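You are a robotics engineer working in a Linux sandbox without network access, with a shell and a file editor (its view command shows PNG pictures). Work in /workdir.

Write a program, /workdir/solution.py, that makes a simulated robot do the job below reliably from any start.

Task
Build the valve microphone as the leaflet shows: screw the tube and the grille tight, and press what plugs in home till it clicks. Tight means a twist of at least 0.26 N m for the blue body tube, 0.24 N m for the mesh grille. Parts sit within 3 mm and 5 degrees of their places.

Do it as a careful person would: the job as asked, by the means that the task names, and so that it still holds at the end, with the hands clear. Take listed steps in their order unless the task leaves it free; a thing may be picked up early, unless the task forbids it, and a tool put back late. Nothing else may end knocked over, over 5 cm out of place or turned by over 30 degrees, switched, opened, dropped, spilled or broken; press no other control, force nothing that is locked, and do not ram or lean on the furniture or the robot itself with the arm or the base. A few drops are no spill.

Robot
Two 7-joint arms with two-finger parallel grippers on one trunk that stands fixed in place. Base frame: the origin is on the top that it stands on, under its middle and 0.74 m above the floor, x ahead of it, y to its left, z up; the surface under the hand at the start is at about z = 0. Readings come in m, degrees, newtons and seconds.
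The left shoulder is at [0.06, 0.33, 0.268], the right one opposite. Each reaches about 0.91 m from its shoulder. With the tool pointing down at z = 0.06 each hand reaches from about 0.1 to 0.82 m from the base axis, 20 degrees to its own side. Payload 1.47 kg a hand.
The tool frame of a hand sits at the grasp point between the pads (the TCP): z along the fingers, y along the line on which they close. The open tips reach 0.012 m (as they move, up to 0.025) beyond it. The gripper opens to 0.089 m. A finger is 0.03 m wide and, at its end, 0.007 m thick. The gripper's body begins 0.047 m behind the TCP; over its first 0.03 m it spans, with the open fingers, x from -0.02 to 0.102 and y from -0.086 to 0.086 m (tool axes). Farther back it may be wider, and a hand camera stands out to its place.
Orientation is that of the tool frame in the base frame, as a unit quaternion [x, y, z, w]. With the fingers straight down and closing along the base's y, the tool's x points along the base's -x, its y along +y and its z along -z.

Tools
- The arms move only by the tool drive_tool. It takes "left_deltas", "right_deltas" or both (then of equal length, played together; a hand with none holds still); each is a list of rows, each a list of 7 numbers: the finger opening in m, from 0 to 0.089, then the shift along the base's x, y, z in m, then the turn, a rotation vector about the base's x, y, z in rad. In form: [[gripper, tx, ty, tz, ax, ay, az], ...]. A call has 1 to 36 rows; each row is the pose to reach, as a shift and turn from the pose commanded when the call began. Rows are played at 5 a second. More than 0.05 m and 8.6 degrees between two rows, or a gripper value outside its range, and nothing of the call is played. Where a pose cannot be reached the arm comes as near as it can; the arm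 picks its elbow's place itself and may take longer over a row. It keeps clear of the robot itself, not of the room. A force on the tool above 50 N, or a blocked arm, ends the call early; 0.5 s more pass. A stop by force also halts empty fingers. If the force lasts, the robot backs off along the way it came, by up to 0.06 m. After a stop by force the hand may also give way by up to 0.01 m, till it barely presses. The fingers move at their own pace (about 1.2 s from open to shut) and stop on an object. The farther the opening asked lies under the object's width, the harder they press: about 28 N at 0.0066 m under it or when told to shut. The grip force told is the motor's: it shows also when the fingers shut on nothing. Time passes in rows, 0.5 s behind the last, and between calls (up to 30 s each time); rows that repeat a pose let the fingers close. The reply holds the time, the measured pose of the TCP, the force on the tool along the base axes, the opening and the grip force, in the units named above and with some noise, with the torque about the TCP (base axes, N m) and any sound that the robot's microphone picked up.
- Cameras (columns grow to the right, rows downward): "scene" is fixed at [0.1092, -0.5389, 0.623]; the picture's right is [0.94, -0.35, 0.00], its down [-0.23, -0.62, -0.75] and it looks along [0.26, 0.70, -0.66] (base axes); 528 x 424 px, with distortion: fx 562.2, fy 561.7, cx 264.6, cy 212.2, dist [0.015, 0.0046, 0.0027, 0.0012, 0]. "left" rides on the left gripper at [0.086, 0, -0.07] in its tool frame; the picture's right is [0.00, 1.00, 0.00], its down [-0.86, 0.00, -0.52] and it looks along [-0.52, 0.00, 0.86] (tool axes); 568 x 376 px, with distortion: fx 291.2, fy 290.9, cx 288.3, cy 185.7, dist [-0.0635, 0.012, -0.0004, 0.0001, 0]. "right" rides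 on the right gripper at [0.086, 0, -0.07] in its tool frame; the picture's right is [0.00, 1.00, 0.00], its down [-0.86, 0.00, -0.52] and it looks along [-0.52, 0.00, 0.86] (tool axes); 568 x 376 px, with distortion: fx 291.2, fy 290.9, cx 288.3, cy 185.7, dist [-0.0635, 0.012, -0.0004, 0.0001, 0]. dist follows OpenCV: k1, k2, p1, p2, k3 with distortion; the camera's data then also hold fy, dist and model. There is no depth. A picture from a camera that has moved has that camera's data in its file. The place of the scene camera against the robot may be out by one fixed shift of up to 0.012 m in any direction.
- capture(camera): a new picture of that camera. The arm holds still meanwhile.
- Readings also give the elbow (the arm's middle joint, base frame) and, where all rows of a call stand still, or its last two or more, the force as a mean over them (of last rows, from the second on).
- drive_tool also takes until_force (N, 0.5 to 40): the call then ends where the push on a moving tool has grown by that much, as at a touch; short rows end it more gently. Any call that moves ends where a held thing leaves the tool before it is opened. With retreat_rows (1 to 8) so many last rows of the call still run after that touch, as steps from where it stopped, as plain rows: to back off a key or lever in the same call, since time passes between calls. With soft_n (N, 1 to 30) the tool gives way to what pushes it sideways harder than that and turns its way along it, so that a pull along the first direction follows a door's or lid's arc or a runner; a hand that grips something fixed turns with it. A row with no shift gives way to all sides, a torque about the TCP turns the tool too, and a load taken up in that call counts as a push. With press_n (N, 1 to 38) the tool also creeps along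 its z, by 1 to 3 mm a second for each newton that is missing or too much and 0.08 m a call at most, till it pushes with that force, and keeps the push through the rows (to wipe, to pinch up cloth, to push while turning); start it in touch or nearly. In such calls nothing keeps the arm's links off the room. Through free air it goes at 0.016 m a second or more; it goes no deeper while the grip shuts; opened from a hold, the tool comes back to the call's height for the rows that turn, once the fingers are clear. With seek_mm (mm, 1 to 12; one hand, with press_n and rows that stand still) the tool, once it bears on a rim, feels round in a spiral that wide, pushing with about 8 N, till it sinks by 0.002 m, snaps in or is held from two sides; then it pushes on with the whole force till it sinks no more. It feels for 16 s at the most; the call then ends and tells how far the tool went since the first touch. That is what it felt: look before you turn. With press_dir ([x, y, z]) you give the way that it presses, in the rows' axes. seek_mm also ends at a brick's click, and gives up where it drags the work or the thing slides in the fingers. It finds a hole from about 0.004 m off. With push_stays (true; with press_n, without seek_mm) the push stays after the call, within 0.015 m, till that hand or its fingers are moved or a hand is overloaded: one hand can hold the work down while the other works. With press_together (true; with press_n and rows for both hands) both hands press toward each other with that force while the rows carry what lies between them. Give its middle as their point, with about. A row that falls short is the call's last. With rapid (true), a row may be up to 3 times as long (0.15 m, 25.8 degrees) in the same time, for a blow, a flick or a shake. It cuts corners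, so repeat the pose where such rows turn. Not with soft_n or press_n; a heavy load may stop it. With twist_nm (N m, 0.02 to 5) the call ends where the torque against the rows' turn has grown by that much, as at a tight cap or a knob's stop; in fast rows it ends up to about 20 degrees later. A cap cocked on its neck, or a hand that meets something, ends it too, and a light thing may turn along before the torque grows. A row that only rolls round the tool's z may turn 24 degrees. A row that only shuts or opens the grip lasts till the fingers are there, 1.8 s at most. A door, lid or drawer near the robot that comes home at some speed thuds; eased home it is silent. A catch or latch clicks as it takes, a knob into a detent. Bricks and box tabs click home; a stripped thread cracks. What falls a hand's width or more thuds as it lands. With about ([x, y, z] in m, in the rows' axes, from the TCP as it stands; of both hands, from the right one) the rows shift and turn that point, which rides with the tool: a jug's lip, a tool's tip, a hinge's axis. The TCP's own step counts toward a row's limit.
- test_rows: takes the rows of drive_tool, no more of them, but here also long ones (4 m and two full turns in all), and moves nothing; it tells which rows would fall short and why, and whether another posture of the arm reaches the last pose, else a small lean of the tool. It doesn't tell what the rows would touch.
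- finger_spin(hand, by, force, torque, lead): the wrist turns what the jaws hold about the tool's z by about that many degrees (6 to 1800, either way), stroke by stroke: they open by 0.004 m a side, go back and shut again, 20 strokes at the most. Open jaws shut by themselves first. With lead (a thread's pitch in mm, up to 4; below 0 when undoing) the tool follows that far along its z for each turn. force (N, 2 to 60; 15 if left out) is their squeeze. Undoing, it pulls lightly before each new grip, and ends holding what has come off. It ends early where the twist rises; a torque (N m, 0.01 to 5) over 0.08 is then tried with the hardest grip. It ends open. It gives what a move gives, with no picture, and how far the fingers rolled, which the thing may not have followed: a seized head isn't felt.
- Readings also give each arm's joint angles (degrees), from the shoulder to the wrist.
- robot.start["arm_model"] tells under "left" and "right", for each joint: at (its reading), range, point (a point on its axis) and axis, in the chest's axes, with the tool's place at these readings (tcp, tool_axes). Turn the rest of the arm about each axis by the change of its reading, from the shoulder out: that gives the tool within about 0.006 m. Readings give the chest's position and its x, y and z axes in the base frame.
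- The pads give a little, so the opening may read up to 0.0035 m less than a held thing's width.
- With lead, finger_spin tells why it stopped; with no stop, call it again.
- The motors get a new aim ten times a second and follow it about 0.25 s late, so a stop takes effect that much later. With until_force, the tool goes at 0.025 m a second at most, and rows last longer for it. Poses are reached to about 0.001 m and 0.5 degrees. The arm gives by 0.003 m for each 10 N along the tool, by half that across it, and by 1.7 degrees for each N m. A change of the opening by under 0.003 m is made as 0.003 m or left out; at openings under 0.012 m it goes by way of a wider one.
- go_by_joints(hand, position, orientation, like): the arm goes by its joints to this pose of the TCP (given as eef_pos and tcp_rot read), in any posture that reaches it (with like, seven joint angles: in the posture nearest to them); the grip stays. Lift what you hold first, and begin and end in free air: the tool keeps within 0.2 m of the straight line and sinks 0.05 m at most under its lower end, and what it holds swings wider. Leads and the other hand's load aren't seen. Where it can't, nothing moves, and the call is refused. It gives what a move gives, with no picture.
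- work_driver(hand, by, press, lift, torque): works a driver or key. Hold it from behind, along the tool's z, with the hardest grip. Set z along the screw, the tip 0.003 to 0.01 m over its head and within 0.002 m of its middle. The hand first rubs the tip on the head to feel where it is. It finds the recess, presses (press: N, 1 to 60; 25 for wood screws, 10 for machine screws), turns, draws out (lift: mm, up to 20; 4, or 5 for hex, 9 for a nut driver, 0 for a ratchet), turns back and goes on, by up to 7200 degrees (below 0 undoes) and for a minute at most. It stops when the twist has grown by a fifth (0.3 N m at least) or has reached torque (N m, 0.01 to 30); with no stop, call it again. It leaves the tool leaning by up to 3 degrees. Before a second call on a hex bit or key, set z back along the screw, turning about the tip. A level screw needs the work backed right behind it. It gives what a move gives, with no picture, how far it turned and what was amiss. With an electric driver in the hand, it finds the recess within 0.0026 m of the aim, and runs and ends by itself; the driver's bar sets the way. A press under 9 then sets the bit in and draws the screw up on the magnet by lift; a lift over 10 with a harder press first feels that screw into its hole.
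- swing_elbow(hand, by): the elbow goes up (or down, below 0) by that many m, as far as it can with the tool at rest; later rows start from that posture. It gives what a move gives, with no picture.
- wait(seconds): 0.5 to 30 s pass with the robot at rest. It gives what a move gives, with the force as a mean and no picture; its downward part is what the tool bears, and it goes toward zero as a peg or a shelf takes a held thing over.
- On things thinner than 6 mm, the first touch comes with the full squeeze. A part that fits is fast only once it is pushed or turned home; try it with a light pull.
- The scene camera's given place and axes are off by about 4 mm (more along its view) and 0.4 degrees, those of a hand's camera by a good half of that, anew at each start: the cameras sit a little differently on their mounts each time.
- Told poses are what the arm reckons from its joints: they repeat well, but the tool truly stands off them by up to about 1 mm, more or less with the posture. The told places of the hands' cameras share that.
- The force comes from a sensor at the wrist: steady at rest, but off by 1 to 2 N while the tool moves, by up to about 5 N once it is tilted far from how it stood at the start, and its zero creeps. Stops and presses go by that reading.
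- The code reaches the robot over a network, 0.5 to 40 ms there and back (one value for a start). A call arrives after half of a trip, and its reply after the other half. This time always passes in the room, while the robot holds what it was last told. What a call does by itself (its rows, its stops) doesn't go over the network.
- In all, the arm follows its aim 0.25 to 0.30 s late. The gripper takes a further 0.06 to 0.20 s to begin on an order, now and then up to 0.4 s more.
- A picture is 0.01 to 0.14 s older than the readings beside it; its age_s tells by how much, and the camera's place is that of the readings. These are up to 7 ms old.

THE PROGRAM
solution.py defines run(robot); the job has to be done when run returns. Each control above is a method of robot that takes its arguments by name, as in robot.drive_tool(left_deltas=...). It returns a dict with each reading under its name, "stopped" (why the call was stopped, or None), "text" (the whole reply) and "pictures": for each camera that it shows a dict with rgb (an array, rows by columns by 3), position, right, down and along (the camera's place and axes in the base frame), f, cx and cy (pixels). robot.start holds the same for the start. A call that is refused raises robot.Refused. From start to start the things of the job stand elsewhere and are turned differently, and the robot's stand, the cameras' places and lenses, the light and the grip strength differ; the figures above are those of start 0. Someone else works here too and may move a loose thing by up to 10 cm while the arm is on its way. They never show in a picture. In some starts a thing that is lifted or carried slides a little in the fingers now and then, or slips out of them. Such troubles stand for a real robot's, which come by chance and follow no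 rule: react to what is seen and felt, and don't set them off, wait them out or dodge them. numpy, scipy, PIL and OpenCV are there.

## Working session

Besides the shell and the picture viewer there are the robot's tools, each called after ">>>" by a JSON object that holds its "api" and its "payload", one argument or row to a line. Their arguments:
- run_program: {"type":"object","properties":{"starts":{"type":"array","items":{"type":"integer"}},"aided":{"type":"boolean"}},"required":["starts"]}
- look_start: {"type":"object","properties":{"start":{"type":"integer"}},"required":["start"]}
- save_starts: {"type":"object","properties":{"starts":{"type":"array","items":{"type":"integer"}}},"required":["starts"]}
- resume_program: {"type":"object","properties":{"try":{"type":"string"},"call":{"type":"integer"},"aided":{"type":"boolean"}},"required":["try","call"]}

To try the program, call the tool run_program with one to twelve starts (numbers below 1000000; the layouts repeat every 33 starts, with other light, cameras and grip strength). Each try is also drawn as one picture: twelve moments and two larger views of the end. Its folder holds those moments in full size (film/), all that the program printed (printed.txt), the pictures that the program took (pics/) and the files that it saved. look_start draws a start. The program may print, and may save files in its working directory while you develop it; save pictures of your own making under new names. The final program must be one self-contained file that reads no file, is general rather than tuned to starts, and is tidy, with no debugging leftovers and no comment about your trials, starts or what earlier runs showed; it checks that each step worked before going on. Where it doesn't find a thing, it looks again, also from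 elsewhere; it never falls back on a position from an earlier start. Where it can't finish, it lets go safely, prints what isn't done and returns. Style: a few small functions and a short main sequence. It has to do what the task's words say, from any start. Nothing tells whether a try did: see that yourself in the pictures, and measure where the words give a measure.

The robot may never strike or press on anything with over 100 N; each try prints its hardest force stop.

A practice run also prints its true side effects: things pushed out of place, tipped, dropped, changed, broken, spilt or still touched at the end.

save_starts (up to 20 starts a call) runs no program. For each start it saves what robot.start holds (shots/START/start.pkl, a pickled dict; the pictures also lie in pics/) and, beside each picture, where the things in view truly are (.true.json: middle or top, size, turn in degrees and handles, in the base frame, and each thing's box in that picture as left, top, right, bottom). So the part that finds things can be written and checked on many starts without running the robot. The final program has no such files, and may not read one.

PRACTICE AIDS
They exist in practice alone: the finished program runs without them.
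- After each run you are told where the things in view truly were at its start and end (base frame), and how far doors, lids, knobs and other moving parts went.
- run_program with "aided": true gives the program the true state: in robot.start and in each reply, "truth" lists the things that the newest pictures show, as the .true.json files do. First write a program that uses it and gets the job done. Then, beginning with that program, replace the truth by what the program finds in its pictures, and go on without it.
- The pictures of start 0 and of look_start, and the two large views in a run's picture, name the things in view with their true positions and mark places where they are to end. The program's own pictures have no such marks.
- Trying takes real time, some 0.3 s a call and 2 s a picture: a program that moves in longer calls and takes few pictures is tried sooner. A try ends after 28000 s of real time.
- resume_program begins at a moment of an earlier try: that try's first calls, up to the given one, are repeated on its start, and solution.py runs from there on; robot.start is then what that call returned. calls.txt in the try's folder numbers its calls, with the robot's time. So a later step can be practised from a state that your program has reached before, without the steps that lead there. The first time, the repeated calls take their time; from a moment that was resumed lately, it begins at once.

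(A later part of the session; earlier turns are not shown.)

```bash
cd /workdir && cat src/70_taking.py
```

```text
# ---------------------------------------------------------------- taking parts

SURE = 0.33
IN_HAND = (1.5, 0.3, 1.5, 0.5, 4, 0.5)
BETWEEN_ARMS = (1.2, 1.2, 1.2, 0.3, 0.3, 0.3)


def note(*words):
    pass


def checkpoint(label):
    pass


def take_stock(bench):
    """Surveys the table and finds everything that rests on it."""
    views = []
    for hand in bench.hands[::-1]:
        seen = bench.survey(hand)
        if hand.mount is EYE:
            hand.calibrate(seen)
        views += seen
    for name in SHAPES:
        if name not in bench.fitted and name not in [hand.load for hand in bench.hands]:
            hints = [bench.places["base"] @ seat_of(name) @ shift(z=0.002)] if name == bench.next_part() else []
            T, merit = search(name, views, bench.places if name == "base" else bench.poses(), hints=hints)
            if name == "base":
                T, merit = turn_base(T, views, bench.built())
            bench.places[name] = T
            note("found", name, merit, T)
    bench.clutter.update(views, bench.shapes())
    bench.surveys += 1


def is_round(name):
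    return name not in FLAT_GRIPS


def is_square(name, tool):
    """Whether the fingers of a tool at this pose on the part lie flat on it."""
    return is_round(name) or np.abs(tool[:2, 1]).max() > 0.99


def fitting_costs(bench, hand, name):
    """For each kind of grasp, how hard it would be for this hand to bring the part to its place, at worst by a new hold."""
    grasps = list({(g.kind, *np.round(g.pose[:2, 1], 3)): g for g in top_grasps(name)[::-1] if is_square(name, g.pose)}.values())
    poses = shift(z=FALLS.get(name, 0)) @ bench.places["base"] @ seat_of(name) @ np.array([g.pose for g in grasps])
    cost = bench.effort(hand, poses, np.array([g.width + np.clip(2 * g.gap, -0.004, 0.007) for g in grasps]), (0, 0.02, 0.06), [name], way=UP)
    return {g.kind: min(RISKY, *(c for c, h in zip(cost, grasps) if h.kind == g.kind)) for g in grasps}


def choose_grasp(bench, name, hands, fitting):
    """The cheapest way to take a resting part: the hand, the grasp and the part's pose as that grasp counts it."""
    T = bench.places[name]
    if "ring" in name and way_of(T) == 2:
        T = T @ shift(z=0.0065) @ turn("x", 180)
    if name in SIDE_GRIPS and way_of(T) == 1:
        T = frame(T[:3, 3], T[:3, 2], UP)
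    way = way_of(T) * (name in SIDE_GRIPS)
    grasps = (top_grasps, side_grasps, foot_grasps)[way](name)
    poses, openings = T @ np.array([g.pose for g in grasps]), np.array([g.width + 2 * g.gap for g in grasps])
    cost = np.array([g.cost for g in grasps]) + 2 * (1 + poses[:, 2, 2]) + NEVER * (poses[:, 2, 2] > -0.4)
    choices = []
    for hand in hands:
        turning = 0.3 * norm(steps_to(hand.pose[None], poses)[:, 3:], axis=1) * (len(hands) == 1)
        onward = min(g.cost + fitting[hand.other][g.kind] for g in top_grasps(name)) if way else [fitting[hand][g.kind] for g in grasps]
        best, least = cheapest(cost + turning + onward, lambda k: bench.effort(hand, poses[k], openings[k], (0, 0.015, 0.04, 0.08), [name]))
        if best is not None:
            choices.append((least + norm(T[:3, 3] - hand.arm.points[0]), hand, grasps[best], T))
    if not choices:
        raise Trouble(f"no hand reaches the {name}")
    note("choices", name, *[(c[1].side, round(c[0], 2), round(c[2].cost, 2), c[2].kind) for c in choices])
    return min(choices, key=lambda choice: choice[0])[1:]


def fetch(bench, name):
    """Gives the hand that holds the part as it is needed for fitting, and the part's seat."""
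    for _ in range(2):
        fitting = {hand: fitting_costs(bench, hand, name) for hand in bench.hands}
        note("fitting", *[(h.side, round(float(min(f.values())), 1)) for h, f in fitting.items()])
        hand = next((hand for hand in bench.hands if hand.load), None) or pick(bench, name, fitting)
        if name in SIDE_GRIPS and hand.held[2, 2] > -0.6:
            hand = hand_over(bench, hand, fitting[hand.other])
        seat = choose_seat(bench, hand)
        if seat is not None:
            return hand, seat
        put_down(bench, hand)
    raise Trouble(f"no hand can bring the {name} to its place")


def put_down(bench, hand):
    """Sets what the hand holds down in the open, turned so that it is easy to take again, and lets go of it."""
    name = hand.load
    low = min([hand.pose[2, 3] - 0.03] + [skin(s, 0.005)[:, 2].min() for s in hand.carried()])
    spots = np.array([shift(x, y, 0.01 - low) @ turn("z", yaw) @ shift(*-hand.pose[:2, 3]) @ hand.pose
                      for x, y, yaw in product(np.arange(0.2, 0.42, 0.03), np.arange(-0.45, 0.5, 0.03), range(0, 360, 45))])
    room = Solid(shapes_of(bench.poses(), FLAT[:2])).distance(spots[:, :3, 3] * [1, 1, 0] + 0.02 * UP)
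    retakes = [g for g in top_grasps(name) if abs(g.kind[1]) == 60 and g.cost < 2.4] if name in FLAT_GRIPS else []

    def efforts(k):
        again = [bench.effort(h, spots[k] @ hand.held @ g.pose, g.width + 0.012, (0, 0.04)) for h in bench.hands for g in retakes]
        return bench.effort(hand, spots[k], hand.opening, (0.01, 0.05), way=UP) + np.min(again or [0], axis=0).clip(max=RISKY)

    bench.park(hand.other)
    best, _ = cheapest(crowding(room[:, None], 0.1), efforts)
    note("put down", name, _, spots[best][:3, 3])
    if best is not None:
        bench.travel(hand, spots[best], 0.05, UP)
    hand.move(shift(z=-hand.pose[2, 3]) @ hand.pose, 0.003, until_force=3)
    place = hand.pose @ hand.held
    hand.release(0.006)
    bench.rise(hand)
    if name:
        bench.places[name] = place


def look_for(bench, hand, name, approach):
    """Finds a part near where it was, from above and aside of the way that the hand will come. Gives the view."""
    middle = apply(bench.places[name], middle_of(SHAPES[name])[None])
    bench.park(hand.other)
    bench.vantage(hand, middle + 0.015 * UP, lambda ways: 4 * np.abs(ways @ approach - 0.8), distances=(0.2, 0.24), slopes=(50, 65, 80))
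    view = hand.look()
    T, merit = search(name, [view], bench.poses(), middle[:, :2] + [[-0.12], [0.12]])
    note("looked for", name, merit, T)
    if merit < SURE:
        raise Trouble(f"the {name} is not where it was")
    bench.places[name] = T
    return view


def close_in(bench, name, fitting):
    """Brings a hand close over a part, looking at it on the way. Gives what choose_grasp gives, or None if the part was moved."""
    hand, grasp, T = choose_grasp(bench, name, bench.hands, fitting)
    views = [look_for(bench, hand, name, (T @ grasp.pose @ CAMERA)[:3, 2])]
    hand, grasp, T = choose_grasp(bench, name, bench.hands, fitting)
    bench.park(hand.other)
    for back in (0.08, 0.03):
        bench.travel(hand, T @ grasp.pose, back)
        hand.set_grip(grasp.width + 2 * grasp.gap)
        views.append(hand.look())
        T, merit = settle(name, bench.places[name], views[-1:], bench.poses())
        if merit < SURE:
            note("moved", name, merit, T)
            hand.glide(hand.pose @ shift(z=back - 0.1))
            return None
        if norm((T - bench.places[name]) @ np.r_[middle_of(SHAPES[name]), 1]) > 0.006:
            views, bench.places[name] = views[-1:], T
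        bench.places[name], both = settle(name, bench.places[name], views, bench.poses())
        note("seen", name, merit, both, len(views), bench.places[name], T)
        hand, grasp, T = choose_grasp(bench, name, [hand], fitting)
    return hand, grasp, T


def pick(bench, name, fitting):
    """Takes a part from where it rests, and gives the hand that holds it."""
    choice = close_in(bench, name, fitting) or close_in(bench, name, fitting)
    if not choice:
        raise Trouble(f"the {name} is not where it was")
    hand, grasp, T = choice
    bench.travel(hand, T @ grasp.pose, 0.02)
    hand.set_grip(grasp.width + 2 * grasp.gap)
    hand.reach(T @ grasp.pose, grasp)
    hand.grasp(name, inv(hand.pose) @ T, grasp.width)
    del bench.places[name]
    hand.move(shift(z=0.03) @ hand.pose if way_of(T) == 0 else hand.pose @ shift(z=-0.03), 0.005, until_force=15)
    bench.rise(hand)
    feel_load(hand, [hand.look()])
    return hand


def feel_load(hand, views):
    """Finds how the part sits between the fingers."""
    T, found = refit(placed(SHAPES[hand.load], hand.held), hand.pose, views, IN_HAND, hand.shapes()[:8])
    note("in hand", hand.load, found, T @ hand.held, hand.pose @ hand.held, colour_match(hand.load, 0, (T @ hand.held)[None], views)[0])
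    if found > 0.25:
        hand.held = inv(hand.pose) @ T @ hand.held
    if hand.load == "rubber ring" and colour_match(hand.load, 0, (hand.pose @ hand.held)[None], views)[0] < 0.15:
        hand.load = None
        raise Trouble("the rubber ring is not on the fingers")


def hand_over(bench, giver, fitting):
    """Passes a part to the other hand, which takes it by its top end, and gives that hand."""
    taker, name = giver.other, giver.load
    part = giver.held = frame(giver.held[:3, 3], giver.held[:3, 2], UP if abs(giver.held[2, 2]) < 0.8 else EYE[0, :3])
    solid, grasps = Solid(gripper(giver.opening)), top_grasps(name)

    def closeness(grasp):
        points, margin = cloud(round((grasp.width + 2 * grasp.gap) / MM))
        room = solid.distance(apply(part @ grasp.pose, points))
        return crowding(room[None] + 0.001, margin)[0] + 1 - (part @ grasp.pose)[2, 0]

    grasp = grasps[cheapest(np.array([g.cost + fitting[g.kind] - 1 for g in grasps]), lambda k: [closeness(grasps[i]) for i in k])[0]]
    between = part @ grasp.pose
    pair = frame(between[:3, 3], UP - between[:3, 2], UP + between[:3, 2] + 0.01 * between[:3, 0])
    spots = np.array([shift(x, y, z) @ turn("z", bearing) @ frame([0, 0, 0], [0, -giver.sign, 0], -UP) @ turn("z", lean) @ inv(pair)
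                      for x, y, z, bearing, lean in product((0.26, 0.32, 0.38), np.arange(-0.16, 0.25, 0.08), (0.09, 0.13, 0.17, 0.22),
                                                            (-30, 0, 30), (0, -30, 30))])

    def efforts(k):
        return (bench.effort(giver, spots[k], giver.opening, (0, 0.03, 0.06), spare=0.025)
                + bench.effort(taker, spots[k] @ between, grasp.width + 2 * grasp.gap, (0, 0.03, 0.06, 0.1), spare=0.025)
                + crowding(bench.room(giver, apply(spots[k] @ part, surface(name)[0][::20])), 0.04))

    best, cost = cheapest(12 * spots[:, 2, 3] + 3 * np.abs(spots[:, 1, 3]), efforts)
    note("hand over", name, closeness(grasp), grasp.kind, cost, spots[best][:3, 3])
    bench.travel(giver, spots[best])
    taker.set_grip(grasp.width + 2 * grasp.gap)
    own, views = giver.look(), []
    feel_load(giver, [own])
    for back in (0.08, 0.025):
        bench.travel(taker, giver.pose @ giver.held @ grasp.pose, back)
        views.append(taker.look())
    T = sight_load(giver, own, views)
    bench.travel(taker, T @ grasp.pose, 0.015)
    taker.reach(T @ grasp.pose, grasp)
    taker.grasp(name, inv(taker.pose) @ T, grasp.width)
    giver.release(0.006)
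    giver.glide(giver.pose @ shift(z=-0.06))
    feel_load(taker, [taker.look()])
    bench.park(giver)
    return taker


def sight_load(holder, own, views):
    """Where the other arm has to expect the held part, from the holder's view and from the other arm's."""
    shapes, tips = placed(SHAPES[holder.load], holder.held), fingers(holder.opening)
    pivot = shift(*middle_of(shapes))

    def part(x):
        return nudge(pivot, x[:6]) @ inv(pivot)

    def tool(x):
        return nudge(holder.pose, x[6:])

    near = placed(tips, holder.pose)
    targets = [(own, shapes, lambda x: inv(own.pose) @ holder.pose @ part(x), own.fingers)]
    for v in views:
        targets.append((v, shapes, lambda x, v=v: inv(v.pose) @ tool(x) @ part(x), v.fingers + near))
        targets.append((v, tips[:2], lambda x, v=v: inv(v.pose) @ tool(x), v.fingers + near[2:] + placed(shapes, holder.pose)))
    x, found = align(targets, spans(IN_HAND, BETWEEN_ARMS))
    note("sight load", found, x[:3] / MM, np.degrees(x[3:6]), x[6:9] / MM)
    return tool(x) @ part(x) @ holder.held
```

```bash
cd /workdir && cat src/80_fitting.py src/90_main.py tail.py e5.py
```

```text
# ---------------------------------------------------------------- fitting parts

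# Where each part's lower end comes to sit on the base, and the height at which it meets what takes it, in mm.
SEATS = {
    "transformer": (-11.3, -7.6, 77.5, 84), "capacitor": (-9.85, 9.1, 77.5, 84), "valve": (12.65, 0, 77.5, 84),
    "circuit board": (0, 0, 77.6, 84), "rubber ring": (0, 0, 62, 77.6), "tube": (0, 0, 68, 77.6),
    "brass ring": (0, 0, 148, 164), "capsule": (0, 0, 166, 173.6), "grille": (0, 0, 154, 164),
    "post": (56.6, 0, 12, 35.3), "pop screen": (56.6, 0, 117, 137),
}
FALLS = {"rubber ring": 0.072}  # it is let go over the valve, which the fingers inside it can't pass


def seat_of(name):
    return shift(*np.array(SEATS[name][:3]) * MM)


def choose_seat(bench, hand):
    """The held part's place on the base, rolled so that the hand has most room there, or None if it has too little."""
    name = hand.load
    seats = np.array([seat_of(name) @ turn("z", roll) for roll in (ROUND if is_round(name) else (0, 180))])
    poses = tool_at(bench, hand, seats, FALLS.get(name, 0))
    cost = bench.effort(hand, poses, hand.loosened(0.0035), (0, 0.01, 0.03, 0.06), way=UP, spare=0.004)
    note("seat", name, np.sort(cost)[:3])
    return seats[cost.argmin()] if cost.min() < NEVER and is_square(name, inv(hand.held)) else None


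def tool_at(bench, hand, seat, height):
    """The tool's pose that holds the part so high over its seat."""
    return shift(z=height) @ bench.places["base"] @ seat @ inv(hand.held)


def height_over(bench, hand, seat):
    return (hand.pose @ hand.held - bench.places["base"] @ seat)[2, 3]


def depth_of(name):
    """How far a part goes down after it meets what takes it."""
    return (SEATS[name][3] - SEATS[name][2]) * MM


def relate(bench, hand, own):
    """Corrects how the part sits in the hand and where the base stands for that hand, from its own view and the other hand's."""
    watch = hand.other.look()
    feel_load(hand, [own, watch])
    built, load = bench.built(), placed(SHAPES[hand.load], hand.held)
    base, _ = refit(built, bench.places["base"], [own, watch], (2, 2, 1, 0, 0, 1.5), hand.shapes()[:8] + hand.carried())
    pivot, head = shift(*middle_of(load)), shift(z=0.08)

    def part(x):
        return hand.pose @ nudge(pivot, x[:6]) @ inv(pivot)

    def stand(x):
        return base @ nudge(head, x[6:12]) @ inv(head)

    targets = []
    for view in (own, watch):
        def camera(x, view=view):
            return inv(nudge(view.pose, x[12:] * (view is watch)))
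        screen = view.fingers + hand.shapes()[:8] * (view is watch)
        targets += [(view, load, lambda x, camera=camera: camera(x) @ part(x), screen + placed(built, base)),
                    (view, built, lambda x, camera=camera: camera(x) @ stand(x), screen + hand.carried())]
    x, found = align(targets, spans(IN_HAND, (1.5, 1.5, 1, 0.2, 0.2, 1.5), BETWEEN_ARMS), (6, 3, 2, 2))
    note("relate", hand.load, found, x[:3] / MM, np.degrees(x[3:6]), (stand(x) - bench.places["base"])[:3, 3] / MM, np.degrees(x[9:12]), x[12:15] / MM, part(x) @ hand.held)
    if found[::2].max() < 0.25 or found[1::2].max() < 0.25:
        raise Trouble(f"the {hand.load} or the base doesn't show where it should")
    hand.held, bench.places["base"] = inv(hand.pose) @ part(x) @ hand.held, stand(x)


def present(bench, hand, seat):
    """Holds the part true just over its place, with the other hand watching from the side."""
    name, built = hand.load, bench.built()
    low = FALLS.get(name, depth_of(name)) + 0.006
    tops = [(s.pose[2, 3] + norm(s.half * s.pose[2, :3], 1)) for s in built if norm(s.pose[:2, 3] - seat[:2, 3]) < 0.03]
    high = max(max(tops) - seat[2, 3] + 0.012, low + 0.006)
    bench.park(hand.other)
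    bench.travel(hand, tool_at(bench, hand, seat, low), high - low, UP)
    own = hand.look()
    there = refit(built, bench.places["base"], [own], (2, 2, 1, 0, 0, 1.5), hand.shapes()[:8] + hand.carried())[1]
    note("base there", name, there)
    if there < 0.2:
        raise Trouble("the base is not where it was")
    sights = (bench.places["base"] @ seat)[:3, 3] + np.c_[[min(low - 0.004, 0.02), low + 0.003, low + 0.01, high]] * UP
    bench.vantage(hand.other, sights, lambda ways: 3 * np.abs(ways @ hand.pose[:3, 0]) - ways[:, 2],
                  placed(hand.body(), shift(z=low - high - 0.01)))
    relate(bench, hand, own)
    hand.move(tool_at(bench, hand, seat, high), 0.005)
    hand.glide(tool_at(bench, hand, seat, low), 4)
    relate(bench, hand, hand.look())
    hand.move_exactly(tool_at(bench, hand, seat, low - 0.003))


def enter(bench, hand, seat):
    """Lowers the part into or over what takes it. Where it comes to stand on the rim, it slides round in a spiral."""
    name = hand.load
    hand.tare()
    hand.move(tool_at(bench, hand, seat, -0.002), 0.001, rest=0, until_force=3)
    hand.call("wait", seconds=0.5)
    note("entered", name, height_over(bench, hand, seat) / MM, hand.pose @ hand.held)
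    inside = min(depth_of(name) - 0.0018, max(height_over(bench, hand, seat) - 0.0015, depth_of(name) - 0.003))
    angles = np.sqrt(17.5 * np.arange(60))
    steps = list(np.diff(0.08 * MM * angles * np.exp(1j * angles)))
    for count in range(90):
        if hand.clicked or height_over(bench, hand, seat) < inside:
            note("sought", name, count, len(steps), height_over(bench, hand, seat) / MM, hand.pose @ hand.held)
            return hand.ease(2)
        step = steps.pop(0) if steps and hand.push() > 1.5 else 0
        hand.slide(2.8, step.real, step.imag)
    raise Trouble(f"the {name} did not go in")


def press_home(bench, hand, seat):
    """Pushes a plug in, harder and harder, till it clicks."""
    for _ in range(25):
        if not hand.clicked and hand.push() < 32 and height_over(bench, hand, seat) > -0.005:
            hand.bear(hand.push() + 5)
    note("pressed", hand.load, hand.push(), height_over(bench, hand, seat) / MM, hand.pose @ hand.held)
    hand.ease()
    if not hand.clicked:
        raise Trouble(f"the {hand.load} did not click home")
    hand.release(0.0035)


def lay_down(bench, hand, seat):
    """Sets a part down on its shoulder or its thread."""
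    for _ in range(15):
        if hand.push() < 5 and height_over(bench, hand, seat) > -0.002:
            hand.bear(hand.push() + 4)
    note("laid", hand.load, hand.push(), height_over(bench, hand, seat) / MM, hand.pose @ hand.held)
    hand.ease()
    if height_over(bench, hand, seat) > 0.004 + 0.003 * (hand.load in THREADED):
        raise Trouble(f"the {hand.load} did not go down")
    hand.release(0.004)


def let_fall(bench, hand, seat):
    """Lets the rubber ring slide off the fingers and down over the head."""
    hand.move_exactly(tool_at(bench, hand, seat, FALLS[hand.load]))
    hand.release(0.0035)
    hand.look()
    hand.other.look()
    note("fell", "rubber ring", bench.places["base"] @ seat)


def tighten(bench, name):
    """Takes a part that stands on its thread along its axis, and screws it tight."""
    grasps = [g for g in top_grasps(name) if g.cost == 0]
    poses, opening = bench.poses()[name] @ np.array([g.pose for g in grasps]), grasps[0].width + 0.014

    def cost(hand):
        wrist = hand.arm.solve(poses)[0][:, 6] ** 2
        return bench.effort(hand, poses, opening, (0, 0.06), [name]) + 0.5 * wrist + norm((hand.pose - poses[0])[:3, 3])

    hand = min(bench.hands, key=lambda hand: cost(hand).min())
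    grip = bench.fitted[name] @ grasps[cost(hand).argmin()].pose
    bench.park(hand.other)
    hand.set_grip(opening)
    bench.travel(hand, bench.places["base"] @ grip, 0.06)
    old = bench.places["base"]
    bench.places["base"], found = refit(bench.built(), bench.places["base"], [hand.look()], (1.5, 1.5, 0.3, 0, 0, 1.5))
    note("to screw", name, found, (bench.places["base"] - old)[:3, 3] / MM, bench.poses()[name])
    if found < 0.25:
        raise Trouble(f"the {name} is not where it was")
    hand.glide(bench.places["base"] @ grip)
    hand.move_exactly(bench.places["base"] @ grip)
    for _ in range(3):
        reply = hand.call("finger_spin", hand=hand.side, by=1100, force=25, torque=0.34, lead=1.3)
        hand.grip = hand.opening
        if reply["stopped"]:
            break
    bench.rise(hand)
    hand.look()
    note("spun", name, bench.poses()[name]); note("base", bench.places["base"])
    if "rose to the torque" not in reply["text"]:
        raise Trouble(f"the {name} did not get tight")


# ---------------------------------------------------------------- the job

ATTEMPTS = 3


def draw_back(bench, keep):
    """Takes both hands clear after something went amiss. A part stays in the hand only if it is to be kept."""
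    for hand in sorted(bench.hands, key=lambda hand: bool(hand.load)):
        if not hand.load and hand.other.load and norm((hand.pose - hand.other.pose)[:3, 3]) < 0.1:
            hand.release(0.006)
            hand.move(hand.pose @ shift(z=-0.06), 0.005, until_force=8)
        elif not hand.load and hand.pose[2, 3] < 0.06:
            hand.release(0.004)
        bench.rise(hand)
    for hand in bench.hands:
        if hand.load and not keep or not hand.load and hand.grip == SHUT and hand.opening > 0.001:
            put_down(bench, hand)


def fit_part(bench, name):
    hand, seat = fetch(bench, name)
    checkpoint("held")
    present(bench, hand, seat)
    checkpoint("presented")
    if name in FALLS:
        let_fall(bench, hand, seat)
    else:
        enter(bench, hand, seat)
        (lay_down if name in THREADED or "ring" in name else press_home)(bench, hand, seat)
    bench.fitted[name] = seat
    bench.rise(hand)
    hand.other.look()
    note("DONE", name, bench.poses()[name])


def persist(bench, step, name):
    """Takes a step with a part; after each mishap it draws back, surveys the table anew and tries again."""
    for attempt in range(ATTEMPTS):
        try:
            if attempt:
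                draw_back(bench, keep=attempt % 2 == 1)
            if attempt or not bench.places:
                take_stock(bench)
            return step(bench, name)
        except Trouble as trouble:
            print(f"{name}: {trouble}")
            note("TROUBLE", trouble)
    raise Trouble(f"gave up on the {name}")


def run(robot):
    bench = Bench(robot)
    try:
        for name in SEATS:
            persist(bench, fit_part, name)
            if name in THREADED:
                persist(bench, tighten, name)
    except Trouble as trouble:
        print(f"{trouble}; not fitted:", ", ".join(name for name in SEATS if name not in bench.fitted))
        draw_back(bench, keep=False)
    for hand in bench.hands:
        bench.park(hand)


# ================================================================ development only
import sys, pickle, time, os, traceback, json
np.set_printoptions(precision=2, suppress=True, linewidth=200)
TN = {'transformer': 'copper transformer', 'capacitor': 'red capacitor', 'valve': 'glass valve', 'circuit board': 'circuit board', 'rubber ring': 'rubber ring', 'tube': 'blue body tube', 'brass ring': 'brass ring', 'capsule': 'gold capsule', 'grille': 'mesh grille', 'post': 'metal post', 'pop screen': 'pop screen', 'base': 'microphone base', 'beige board': 'beige parts board', 'purple board': 'purple parts board'}


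class Spy:
    def __init__(self, robot, count=0):
        self.robot, self.start, self.Refused, self.count, self.truth, self.time, self.pics = robot, robot.start, robot.Refused, count, {}, 0, 0
        self.log = open('log.txt', 'w')

    def say(self, text):
        self.log.write(text + '\n'); self.log.flush()

    def __getattr__(self, control):
        def call(**a):
            brief = {k: (f'{len(v)}x' + str(np.array(v[-1]) * [1e3, 1e3, 1e3, 1e3, 57.3, 57.3, 57.3]) if 'deltas' in k else np.array(v) if isinstance(v, list) else v) for k, v in a.items() if k not in ('orientation', 'like', 'position')}
            try:
                r = getattr(self.robot, control)(**a)
            except self.robot.Refused as e:
                self.say(f'  #{self.count} REFUSED {control} {a.get("hand")} {np.round(a.get("like", 0))}: {e}'); raise
            self.count += 1
            for t in r.get('truth', []):
                old, held = self.truth.get(t['name']), [TN[h.load] for h in BENCH.hands if h.load] + [TN.get(BENCH.next_part())] * any(h.load for h in BENCH.hands)
                if old and 'cassette' not in t['name'] and t['name'] not in held and norm(np.subtract(old['centre'], t['centre'])) > 0.005:
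                    self.say(f'MOVED {t["name"]} {np.array(old["centre"]) * 1000} -> {np.array(t["centre"]) * 1000} by #{self.count}')
                self.truth[t['name']] = t
            if control == 'capture':
                self.say(f'  #{self.count} capture {a["camera"]}'); return r
            if control == 'test_rows':
                return r
            side = a.get('hand') or ('left' if 'left_deltas' in a else 'right')
            self.time = r['time']
            extra = [l for l in r['text'].split('\n') if not l.startswith(('left_', 'right_', 'chest', 'time', 'stops so far', 'head pan', 'hardest press')) and 'joints allow' not in l]
            self.say(f'  #{self.count} t={r["time"]:.1f} {control} ' + ' '.join(f'{k}={v}' for k, v in brief.items()) + f' -> p={np.array(r[side + "_eef_pos"]) * 1000} F={np.array(r.get(side + "_mean force", r[side + "_force"]))} M={np.array(r[side + "_torque"])} w={r[side + "_opening"] * 1000:.1f} g={r[side + "_finger_force"]} '
                     + (f'q={np.array(r[side + "_joint angles"]).round(0)} dq={np.abs(np.array(r[side + "_joint angles"]) - a["like"]).max():.0f} ' if control == 'go_by_joints' else '') + ' | '.join(extra))
            return r
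        return call


def centre_of(name, T):
    p = surface(name)[0]
    return apply(T, ((p.min(0) + p.max(0)) / 2)[None])[0]


def note(*words):
    out, name = [], next((w for w in words if isinstance(w, str) and w in SHAPES), None)
    for w in words:
        if isinstance(w, np.ndarray) and w.shape == (4, 4) and name:
            out.append(f'c={(centre_of(name, w) * 1000).round(1)} tilt={np.degrees(np.arccos(np.clip(w[2, 2], -1, 1))):.1f}')
        else:
            out.append(f'{w:.2f}' if isinstance(w, (float, np.floating)) else str(w))
    t = SPY.truth.get(TN.get(name))
    if t and any(isinstance(w, np.ndarray) and w.shape == (4, 4) for w in words):
        out.append(f'TRUE {np.array(t["centre"]) * 1000} tilt={t["tilt"]} yaw={t["yaw"]}')
    SPY.say(' '.join(out))


_look = Hand.look


def look(self):
    view = _look(self)
    pickle.dump(dict(rgb=np.uint8(view.rgb.clip(0, 255)), pose=view.pose, side=self.side, tool=self.pose, opening=self.opening, load=self.load, held=self.held, other=[tuple(s) for s in self.other.shapes()],
                     places=BENCH.poses(), truth=dict(SPY.truth), mount=self.mount, cast=self.cast, focal=view.focal, centre=view.centre, dist=view.dist), open(f'view{SPY.count:04d}.pkl', 'wb'))
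    return view


Hand.look = look


def checkpoint(label):
    state = dict(places=BENCH.places, fitted=BENCH.fitted, depth=BENCH.clutter.depth, bare=BENCH.clutter.bare, count=SPY.count, start={k: v for k, v in FIRST.items() if k != 'truth'},
                 hands=[{k: v for k, v in h.__dict__.items() if k not in ('robot', 'other', 'arm')} for h in BENCH.hands])
    pickle.dump(state, open(f'state{SPY.count}.pkl', 'wb'))
    SPY.say(f'== CHECKPOINT {SPY.count} {label} cpu={time.process_time():.0f}')


def begin(robot, resume=None):
    global SPY, BENCH, FIRST
    SPY = Spy(robot)
    if resume:
        state = pickle.load(open(resume, 'rb'))
        SPY.count, now, SPY.start = state['count'], robot.start, state['start']
    FIRST = SPY.start
    BENCH = Bench(SPY)
    if resume:
        BENCH.places, BENCH.fitted, BENCH.clutter.depth = state['places'], state['fitted'], state['depth']
        BENCH.clutter.bare, BENCH.surveys = state.get('bare', state['depth'] < 0), 1
        for h, d in zip(BENCH.hands, state['hands']):
            h.__dict__.update(d)
    return BENCH


def run(robot):
    bench = begin(robot, RESUME)
    for name in SKIP:
        SEATS.pop(name)
    try:
        for name in SEATS:
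            if name not in bench.fitted:
                checkpoint(name)
                persist(bench, fit_part, name)
                if name in THREADED:
                    checkpoint('tighten')
                    persist(bench, tighten, name)
        for hand in bench.hands:
            bench.park(hand)
        print('finished', SPY.count, 'calls', round(time.process_time()), 's cpu')
    except Exception:
        print(traceback.format_exc()[-700:] if not isinstance(sys.exc_info()[1], Trouble) else sys.exc_info()[1])


RESUME = None
SKIP = []
```

```bash
cd /workdir && cat src/30_vision.py src/40_finding.py; cat src/15_paints.py | cut -c1-170
```

```text
# ---------------------------------------------------------------- seeing

SWELL = 0.3  # pixels by which all of a thing's edges may seem to lie farther out or in


def colours(rgb):
    """Redness, yellowness and lightness of each pixel, all as logarithms."""
    return np.log(rgb + np.float32(8)) @ np.float32([[1, 0, 1 / 3], [-1, 1, 1 / 3], [0, -1, 1 / 3]])


def colour_cast(picture):
    """The camera's cast in this light, as a factor for each channel, judged by the table's wood."""
    seen = colours(picture["rgb"]).reshape(-1, 3)
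    wood = seen[(np.abs(seen - WOOD) < [0.14, 0.18, 0.7]).all(1)]
    red, yellow, _ = np.median(np.r_[wood, [WOOD] * 500], axis=0) - WOOD
    return np.exp([red, 0, -yellow])


class View:
    """A hand camera's picture, with the place that it was taken from."""

    def __init__(self, picture, pose, fingers, cast):
        self.pose, self.fingers = pose, fingers
        self.focal = np.array([picture["f"], picture["fy"]])
        self.centre = np.array([picture["cx"], picture["cy"]])
        self.dist = picture["dist"]
        self.rgb = cv2.GaussianBlur(picture["rgb"].astype(np.float32), (0, 0), 0.6) / np.float32(cast)
        self.size = np.array(self.rgb.shape[1::-1])
        self.colours = colours(self.rgb)
        self.grounds = {paint: self._density(paint) for paint in ("wood", "beige", "purple")}
        self.strange = 0.01 + 0.1 * self._density("steel")
        self.blind = self.covered(fingers)
        self.maps = {}

    def pixels(self, points):
        """Pixels of points given in the camera's axes."""
        depth = np.maximum(points[..., 2], 0.001)
        x, y = np.clip(points[..., 0] / depth, -1.5, 1.5), np.clip(points[..., 1] / depth, -1.5, 1.5)
        r2 = x * x + y * y
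        k1, k2, p1, p2, _ = self.dist
        scale = 1 + r2 * (k1 + k2 * r2) + 2 * (p2 * x + p1 * y)
        (fx, fy), (cx, cy) = self.focal.tolist(), self.centre.tolist()
        return np.stack([cx + fx * (x * scale + p2 * r2), cy + fy * (y * scale + p1 * r2)], axis=-1)

    def project(self, points):
        return self.pixels(apply(inv(self.pose).astype(points.dtype), points))

    def ground(self, pixels, z):
        """The points at height z that these pixels show."""
        xy = (np.asarray(pixels, float) - self.centre) / self.focal
        xy = cv2.undistortPoints(xy.reshape(-1, 1, 2), np.eye(3), np.array(self.dist))[:, 0]
        rays = np.c_[xy, np.ones(len(xy))] @ self.pose[:3, :3].T
        return self.pose[:3, 3] + rays * (z - self.pose[2, 3]) / np.minimum(rays[:, 2:], -0.05)

    def shows(self, pixels, margin=2):
        return ((pixels > margin) & (pixels < self.size - 1 - margin)).all(-1)

    def covered(self, shapes):
        """The pixels that these shapes cover, and the picture's border."""
        mask = np.ones(self.size[::-1], np.uint8)
        mask[1:-1, 1:-1] = 0
        for shape in shapes:
            points = apply(inv(self.pose), skin(shape, shape.half.max() / 5))
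            if (points[:, 2] > 0.02).sum() > 2:
                hull = cv2.convexHull(np.int32(np.rint(self.pixels(points[points[:, 2] > 0.02]))))
                cv2.polylines(cv2.fillConvexPoly(mask, hull, 1), [hull], True, 1, 4)
        return mask > 0

    def without(self, shapes):
        """The same view, blind where these shapes stand."""
        view = copy(self)
        view.blind = self.blind | self.covered(shapes)
        return view

    def _density(self, paint):
        total = 0
        for share, *tone in np.float32(PAINTS[paint]) / 100:
            mean, sd = np.reshape(tone, (2, 3))
            total = total + share / sd.prod() / 16 * np.exp(-0.5 * np.square((self.colours - mean) / sd) @ np.ones(3, np.float32))
        return total

    def likeness(self, paint):
        """For each pixel, from 0 to 1, how much more it looks like this paint than like the table or a board."""
        if paint not in self.maps:
            density = self._density(paint)
            self.maps[paint] = density / (density + self.strange + sum(d for p, d in self.grounds.items() if p != paint))
        return self.maps[paint]


def sample(image, pixels):
    flat = pixels.reshape(-1, pixels.shape[-2], 2).astype(np.float32)
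    values = cv2.remap(image, flat, None, cv2.INTER_LINEAR, borderMode=cv2.BORDER_REPLICATE)
    return values.reshape(pixels.shape[:-1] + image.shape[2:])


class Sight:
    """The edges that some shapes should show in one view, and the picture's contrast across them."""

    def __init__(self, view, shapes, to_camera, screen, reach):
        eye = inv(to_camera)[:3, 3]
        spacings = [4 * norm(s.pose[:3, 3] - eye) / view.focal[0] * max(1, s.half.max() / 0.03) for s in shapes]
        lines = [outline(s, eye, spacing) for s, spacing in zip(shapes, spacings)]
        owner = np.repeat(np.arange(len(shapes)), [line.shape[1] for line in lines])
        points, way, inward = np.concatenate(lines, axis=1)
        at, ahead, inside = (view.pixels(apply(to_camera, points + 1e-4 * d)) for d in (0, way, inward))
        keep = view.shows(at, 3)
        opaque = [s for s in shapes + placed(screen, inv(to_camera) @ inv(view.pose)) if s.paint != "glass"]
        keep[keep] = ~Solid(opaque).hides(points[keep], eye)
        along = unit(ahead - at)[keep]
        normal = along @ [[0, 1], [-1, 0]]
        self.view, self.points, self.at, self.owner = view, points[keep], at[keep], owner[keep]
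        self.normal = normal * np.where((normal * (inside - at)[keep]).sum(1) > 0, -1, 1)[:, None]
        self.offsets = np.arange(-reach, reach + 0.1, 0.5)
        self.contrast = np.zeros((0, len(self.offsets)))
        if keep.any():
            self.contrast = self._contrast([s.paint for s in shapes], along)

    def _contrast(self, paints, along):
        offsets = np.arange(self.offsets[0] - 4, self.offsets[-1] + 4.1, 0.5)
        line = self.at[:, None] + offsets[:, None] * self.normal[:, None]
        strip = line + np.array([-1.2, 0, 1.2])[:, None, None, None] * along[:, None]
        rgb = sample(self.view.rgb, strip).mean(0)[:, 6:-6]
        change, level = rgb[:, 4:] - rgb[:, :-4], (rgb[:, 4:] + rgb[:, :-4]) / 2 + 10
        shading = unit(level) * (change * unit(level)).sum(2, keepdims=True)
        contrast = norm(2.5 * (change - shading) + shading, axis=2) / (cv2.blur(norm(level, axis=2), (9, 1)) + 30)
        for k in np.unique(self.owner):
            like = cv2.blur(sample(self.view.likeness(paints[k]), strip[:, self.owner == k]).mean(0), (5, 1))
            within, beyond = 0.3 + 0.7 * like[:, 4:-12], 1 - 0.7 * like[:, 14:-2]
            contrast[self.owner == k] *= within * beyond / beyond.max(1, keepdims=True)
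        return contrast

    def slide(self, to_camera):
        """How many pixels each edge point has moved outward if the shapes stand at this pose."""
        return ((self.view.pixels(apply(to_camera, self.points)) - self.at) * self.normal).sum(1)


def align(targets, doubt, reaches=(8, 3, 2), ties=None):
    """Fits unknowns of the given standard deviations so that edges lie where the pictures show them.

    Each target is (view, shapes, a function from the unknowns to the shapes' pose in the camera, other shapes
    in the way); ties(unknowns) should come near zero too. Returns the unknowns and each target's share of edges found."""
    doubt = np.asarray(doubt, float)
    x, identity = np.zeros(len(doubt)), np.eye(len(doubt))
    for reach in reaches:
        sights = [Sight(view, shapes, pose(x * doubt), screen, reach + 1) for view, shapes, pose, screen in targets]
        contrast = np.concatenate([s.contrast for s in sights])
        if len(contrast) < 6:
            return x * doubt, np.zeros(len(targets))
        owner = np.repeat(np.eye(len(targets)), [len(s.at) for s in sights], axis=0)
        J = np.concatenate([np.array([s.slide(t[2]((x + 0.01 * e) * doubt)) for e in identity]).T / 0.01
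                            for s, t in zip(sights, targets)])
        step = np.r_[best_overlap(J, contrast, x, reach) if reach > 3 else 0 * x, np.zeros(len(targets))]
        J = np.c_[J, SWELL * owner]
        slack, K = np.zeros(1), np.zeros((1, len(step)))
        if ties and reach <= 3:
            slack = ties(x * doubt)
            K = np.array([(ties((x + 0.05 * e) * doubt) - slack) / 0.05 for e in identity] + [0 * slack] * len(targets)).T
        for blur in (1.5, 1.0, 0.7, 0.7):
            offset, strength = nearest_edges(contrast, sights[0].offsets, J @ step, blur)
            weight, hold = strength / (1 + ((offset - J @ step) / blur) ** 2) ** 2, 1 / (1 + ((slack + K @ step) / 4) ** 2)
            step = np.linalg.solve(J.T * weight @ J + K.T * hold @ K + np.eye(len(step)),
                                   J.T @ (weight * offset) - K.T @ (hold * slack) - np.r_[x, np.zeros(len(targets))])
        x = x + step[:len(x)]
    return x * doubt, (strength * np.exp(-(offset - J @ step) ** 2 / 1.5)) @ owner / (owner.sum(0) + 6 / len(targets))


def best_overlap(J, contrast, x, reach):
    """A random search for the step that lays the most edge points on contrast."""
    random = np.random.default_rng(0)
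    rows = random.permutation(len(J))[:400]
    table = cv2.GaussianBlur(contrast[rows] / (contrast[rows] + 0.15), (7, 1), 1.5)
    table[:, [0, -1]] = np.median(table, axis=1, keepdims=True)
    J, middle = J[rows], table.shape[1] // 2
    gains, ways = np.linalg.eigh(J.T @ J / len(J))
    scale = ways * np.minimum(1.2, 0.4 * reach / np.sqrt(np.abs(gains) + 1e-9))
    steps = np.zeros((1, len(x)))
    for width, keep in ((1, 40), (0.4, 20), (0.2, 8), (0.1, 1)):
        parents = steps[random.integers(len(steps), size=1000)]
        steps = np.r_[steps, parents + width * random.normal(size=parents.shape) @ scale.T]
        columns = np.clip(np.rint(2 * steps @ J.T).astype(int) + middle, 0, 2 * middle)
        merit = table[np.arange(len(J)), columns].mean(1) - 0.002 * ((x + steps) ** 2).sum(1)
        steps = steps[np.argsort(-merit)[:keep]]
    return steps[0]


def nearest_edges(contrast, offsets, expected, blur):
    """For each edge point the offset of the best peak of contrast near the expected one, and its strength."""
    left, middle, right = contrast[:, :-2], contrast[:, 1:-1], contrast[:, 2:]
    peaks = offsets[1:-1] + 0.25 * np.clip((left - right) / np.minimum(left - 2 * middle + right, -1e-9), -1, 1)
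    strength = np.where((middle >= left) & (middle > right), middle ** 2 / (middle ** 2 + 0.1 ** 2), 0)
    best = (strength * np.exp(-0.5 * ((peaks - expected[:, None]) / (1.5 * blur)) ** 2)).argmax(1)
    rows = np.arange(len(best))
    return peaks[rows, best], strength[rows, best]


def fit(shapes, T, views, doubt, others=(), reaches=(8, 3, 2), ties=None):
    """The pose near T at which the shapes match the views, and the share of their edges found.

    The doubt holds three shifts in mm and three turns in degrees along the shapes' own axes."""
    pivot = shift(*middle_of(shapes))

    def moved(x):
        return T @ nudge(pivot, x) @ inv(pivot)

    targets = [(v, shapes, lambda x, back=inv(v.pose): back @ moved(x), v.fingers + list(others)) for v in views]
    x, found = align(targets, spans(doubt), reaches, ties and (lambda x: ties(moved(x))))
    return moved(x), found @ found / (found.sum() + 1e-9)


def refit(shapes, T, views, doubt, others=()):
    """Like fit, for a thing that may also have moved by several times the doubt."""
    near = fit(shapes, T, views, doubt, others)
    far = fit(shapes, T, views, np.multiply(doubt, np.where(np.array(doubt) > 1, 4, 1)), others, (26, 12, 6, 3, 2))
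    return far if far[1] > near[1] + 0.06 else near


def spans(*doubts):
    return np.concatenate([np.r_[np.array(d[:3]) * MM, np.radians(d[3:])] for d in doubts]) + 1e-7


def middle_of(shapes):
    return np.average([s.pose[:3, 3] for s in shapes], axis=0, weights=[s.half.prod() for s in shapes])




# ---------------------------------------------------------------- finding things

RANDOM = np.random.default_rng(0)
TABLE = np.array([[0.10, -0.66], [0.56, 0.72]])
FLAT = ("beige board", "purple board", "base")


@cache
def surface(name, glass=True):
    """Points on a thing's outside, and for each the number of the shape that it lies on."""
    shapes = [s for s in SHAPES[name] if glass or s.paint != "glass"]
    patches = [skin(s, max(0.0015, s.half.max() / 12)) for s in shapes]
    points, owner = np.concatenate(patches), np.repeat(np.arange(len(shapes)), [len(p) for p in patches])
    outside = Solid(shapes).distance(points) > -0.00005
    return points[outside], owner[outside]


@cache
def resting(name, way):
    """The pose of a thing that stands (way 0), lies (1) or stands on its head (2) with its middle over the origin."""
    T = turn("y", 90 * way)
    points = apply(T, surface(name)[0])
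    return shift(*-(points.min(0) + points.max(0))[:2] / 2, -points[:, 2].min()) @ T


@cache
def probes(name, way):
    """Pairs of a point that shows on a resting thing and a point in the air beside it, and the shapes that they belong to."""
    T, (points, owner) = resting(name, way), surface(name, glass=False)
    points, shapes = apply(T, points), placed(SHAPES[name][:owner.max() + 1], T)
    seen = ~Solid(shapes).hides(points, RANDOM.normal([0, 0, 0.4], 0.12, points.shape))
    area = np.array([max(0.0015, s.half.max() / 12) ** 2 for s in shapes]) * np.bincount(owner, seen)
    weight = seen * np.sqrt(area)[owner] / np.bincount(owner, seen).clip(1)[owner]
    on = RANDOM.choice(len(points), 90, p=weight / weight.sum())
    on[:8] = RANDOM.choice(np.flatnonzero(seen & (owner == area.argmax())), 8)
    painted = np.flatnonzero(np.array([s.paint != "wood" for s in shapes])[owner])
    around = RANDOM.uniform(points.min(0) - 0.01, points.max(0) + 0.01, (20000, 3))
    gap, nearest = KDTree(points[painted, :2]).query(around[:, :2])
    around[:, 2] = np.minimum(points[painted[nearest], 2], points[seen, 2].mean())
    beside = np.flatnonzero((np.abs(gap - 0.0065) < 0.003) & (Solid(shapes).distance(around) > 0.001))[:90]
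    return apply(inv(T), np.stack([points[on], around[beside]], axis=1)), np.c_[owner[on], owner[painted[nearest[beside]]]]


def colour_match(name, way, poses, views, count=None):
    """For each pose, from -1 to 1: how much more the thing's paints show on it than beside it."""
    points, owner = (x[:count] for x in probes(name, way))
    points = apply(poses.astype(np.float32), np.float32(points).reshape(-1, 3))
    total, seen, least = np.zeros((3,) + points.shape[:2], np.float32)
    for view in views:
        column, row = np.moveaxis(np.clip(view.project(points) + 0.5, 0, view.size - 1).astype(int), -1, 0)
        like = np.array([view.likeness(s.paint) for s in SHAPES[name]])[owner.ravel(), row, column]
        shown = ~view.blind[row, column]
        total, seen, least = total + like * shown, seen + shown, np.maximum(least, (1 - like) * shown)
    on, beside = (total - 0.5 * seen) / np.maximum(seen, 1), least - 0.5 * (seen > 0)
    return on[:, ::2].mean(1) + beside[:, 1::2].mean(1) * (count is None or count > 2)


def guesses(name, way, views, area):
    """The few poses in this area at which a resting thing best suits the colours, found by a narrowing random search."""
    loose = name not in FLAT
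    size = np.ptp(surface(name)[0], axis=0).max()
    spread = np.array([0.002 + size / 20, 0.002 + size / 20, 0.003 * loose, 0.3, 0.12 * loose, 0.12 * loose])

    def poses(x):
        T = np.tile(EYE, (len(x), 1, 1))
        T[:, :3, :3], T[:, :3, 3] = Rotation.from_euler("ZYX", x[:, 3:]).as_matrix(), x[:, :3]
        return T @ resting(name, way)

    def best(x, keep, count=None):
        merit = colour_match(name, way, poses(x), views, count) - ((x[:, 2] - 0.005 * loose) / 0.045) ** 2 - 0.3 * (x[:, 4:] ** 2).sum(1)
        merit += 0.04 * np.cos(x[:, 3]) * name.endswith("board") * (not loose)
        return x[np.argsort(-merit)[:keep]]

    def thinned(x, apart, keep):
        close = norm(x[:, None, :2] - x[:, :2], axis=2) < apart
        return x[np.tril(close, -1).sum(1) < keep]

    count = int(np.ptp(area, axis=0).prod() * (3e5 if loose else 3e4)) + 2000
    x = RANDOM.uniform(np.r_[area[0], 0, 0, 0, 0], np.r_[area[1], 0.009 * loose, 2 * np.pi, 0, 0], (count, 6))
    x = best(best(best(x, count // 6, 2), count // 60 + 200, 10), 300)
    for width in (1.2, 1, 1, 0.7, 0.5, 0.4, 0.25):
        x = thinned(x, 0.03, 8)[:40]
        young = np.repeat(x, 16, axis=0)
        young += width * spread * RANDOM.normal(size=young.shape)
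        young[::4, 3] += RANDOM.integers(1, 4, len(young) // 4) * np.pi / 2 * (width > 0.4)
        x = best(np.r_[x, young], 300)
    return poses(thinned(x, 0.03, 1)[:3])


def ways(name):
    return (0,) if name in FLAT or "ring" in name else (0, 1, 2) if name in ("tube", "grille") else (0, 1)


def way_of(T):
    return int(np.round(np.arccos(np.clip(T[2, 2], -1, 1)) / (np.pi / 2)))


def shapes_of(poses, but=()):
    return [s for name, T in poses.items() if name not in but for s in placed(SHAPES[name], T)]


def holder(name, known):
    """The pose of a part that stands in its holder, if it has one on a known board."""
    board, x, y = HOLDERS.get(name, (None, 0, 0))
    return known[board] @ shift(x * MM, y * MM, 0.009) if board in known else None


def settle(name, T, views, known):
    """Fits a thing that rests near T, among the known ones, to the views. Gives its pose and a merit from 0 to 1."""
    views = [v for v in views if v.shows(v.project(apply(T, middle_of(SHAPES[name])[None])), -20)[0]]
    others, stand = shapes_of(known, [name]), holder(name, known)
    if not views:
        return T, 0.0
    if name in FLAT:
        T, found = fit(SHAPES[name], T, views, (4, 4, 0.3, 0, 0, 6), tall(others))
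    elif stand is not None and way_of(T) == 0 and norm((T - stand)[:3, 3]) < 0.007:
        board = placed(SHAPES[HOLDERS[name][0]], inv(stand) @ known[HOLDERS[name][0]])
        stand, _ = fit(SHAPES[name] + board, stand, views, (1.5, 1.5, 0.5, 0, 0, 0.5), tall(others), (5, 3))
        T, found = fit(SHAPES[name], stand, views, (0.5, 0.5, 0.3, 0.7, 0.7, 3), tall(others), (3, 2))
        return T, 2 * colour_match(name, 0, T[None], views)[0] * np.sqrt(found)
    else:
        T, found = fit(SHAPES[name], T, views, (3, 3, 3, 6, 6, 6), tall(others), ties=support(name, T, others))
    return T, np.sqrt(max(colour_match(name, way_of(T), T[None], views)[0], 0) * found) - 0.15 * (stand is not None and way_of(T) == 0)


def support(name, T, others):
    """A function of a thing's pose that is zero where the thing touches something on every side of its middle."""
    points = surface(name)[0]
    offsets = (points - middle_of(SHAPES[name])) @ T[:3, :3].T
    level = frame([0, 0, 0], UP, T[:3, 2] + 0.1 * T[:3, 0])[:3, :2]
    sides = np.r_[level.T, -level.T] @ offsets.T > -0.002
    solid = Solid(list(others) + [bar("wood", 4000, 4000, -50, 0)])

    def gaps(pose):
        return np.where(sides, solid.distance(apply(pose, points)), 1).min(1) / 0.0006

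    return gaps


def tall(shapes):
    return [s for s in shapes if s.pose[2, 3] + s.half.max() * (s.half[2] > 0.006) > 0.025]


def search(name, views, known, area=TABLE, hints=()):
    """The pose and merit of a thing that rests in this area, in its holder, where it was or at one of the hints."""
    views = [view.without(tall(shapes_of(known, [name]))) for view in views]
    options = [(colour_match(name, way, T[None], views)[0], T) for way in ways(name) for T in guesses(name, way, views, area)]
    options.sort(key=lambda option: -option[0])
    poses = [T for match, T in options[:4] if match > options[0][0] - 0.25] + [holder(name, known), known.get(name), *hints]
    return max((settle(name, T, views, known) for T in poses if T is not None), key=lambda result: result[1])


def turn_base(T, views, built):
    """The pose and merit of the base, which stands near T and bears these shapes, from all the ways that it may be turned."""
    views = [v for v in views if v.shows(v.project(T[None, :3, 3] + 0.05 * UP), 20)[0]]
    if not views:
        return T, 0.0
    plain = [s for s in built if s.round and norm(s.pose[:2, 3]) < 0.005]
    marks = [s for s in built if not s.round or norm(s.pose[:2, 3]) >= 0.005]
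    T, _ = fit(plain, T, views, (4, 4, 0.3, 0, 0, 0))

    def merit(pose):
        contrast = np.concatenate([Sight(v, marks, inv(v.pose) @ pose, v.fingers + placed(plain, T), 2).contrast.max(1) for v in views])
        return (contrast ** 2 / (contrast ** 2 + 0.04)).sum() / (len(contrast) + 5)

    return fit(built, max((T @ turn("z", yaw) for yaw in range(0, 360, 4)), key=merit), views, (2, 2, 0.3, 0, 0, 3), reaches=(4, 2))


# ---------------------------------------------------------------- colours

WOOD = [0.26, 0.39, 4.8]
# Each paint is a mixture of tones: share, mean colour and its spread, all in hundredths.
PAINTS = {
    "wood": [[53, 27, 38, 477, 2, 3, 25], [41, 23, 32, 500, 2, 3, 19], [6, 32, 45, 430, 3, 3, 32]],
    "beige": [[91, 18, 35, 502, 2, 2, 19], [9, 21, 38, 457, 2, 2, 24]],
    "purple": [[97, 19, -20, 468, 2, 2, 20], [3, 22, -17, 424, 3, 3, 33]],
    "slate": [[88, 6, 5, 428, 4, 5, 36], [12, 18, 22, 397, 6, 8, 51]],
    "steel": [[64, 13, 14, 428, 6, 8, 46], [26, 6, 9, 503, 5, 6, 38], [9, 24, 28, 399, 6, 8, 52]],
    "red": [[69, 84, 29, 415, 22, 9, 47], [31, 47, 13, 476, 22, 6, 31]],
    "black": [[56, 10, 7, 412, 5, 8, 47], [44, 19, 5, 357, 6, 18, 43]],
    "white": [[66, 6, 11, 523, 4, 6, 29], [34, 15, 25, 444, 6, 8, 34]],
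    "brass": [[49, 10, 27, 497, 5, 10, 36], [42, 23, 52, 457, 7, 18, 45], [9, 38, 72, 419, 7, 31, 31]],
    "copper": [[41, 56, 64, 449, 6, 7, 29], [40, 66, 80, 422, 5, 9, 24], [19, 41, 50, 465, 6, 7, 43]],
    "gold": [[51, 36, 87, 434, 8, 23, 36], [49, 23, 62, 490, 7, 15, 27]],
    "glass": [[63, 18, 26, 454, 4, 6, 33], [37, 10, 13, 462, 5, 6, 28]],
    "core": [[100, 11, 16, 449, 6, 9, 32]],
    "green": [[45, -86, 60, 426, 16, 6, 26], [28, -43, 43, 449, 14, 10, 29], [27, -7, 39, 487, 12, 24, 38]],
    "rubber": [[83, 58, 52, 464, 9, 8, 29], [17, 79, 82, 403, 8, 13, 38]],
    "blue": [[56, -45, -19, 441, 10, 5, 26], [31, -10, -8, 428, 11, 10, 40], [13, 13, 18, 407, 7, 10, 41]],
    "ivory": [[62, 9, 14, 511, 5, 8, 31], [38, 18, 5, 432, 5, 12, 36]],
    "foil": [[43, 28, 96, 461, 5, 13, 35], [42, 7, 55, 527, 7, 20, 19], [16, 29, 30, 422, 10, 18, 40]],
    "mesh": [[71, 13, 12, 436, 5, 7, 32], [29, 22, 29, 414, 4, 7, 33]],
}
```

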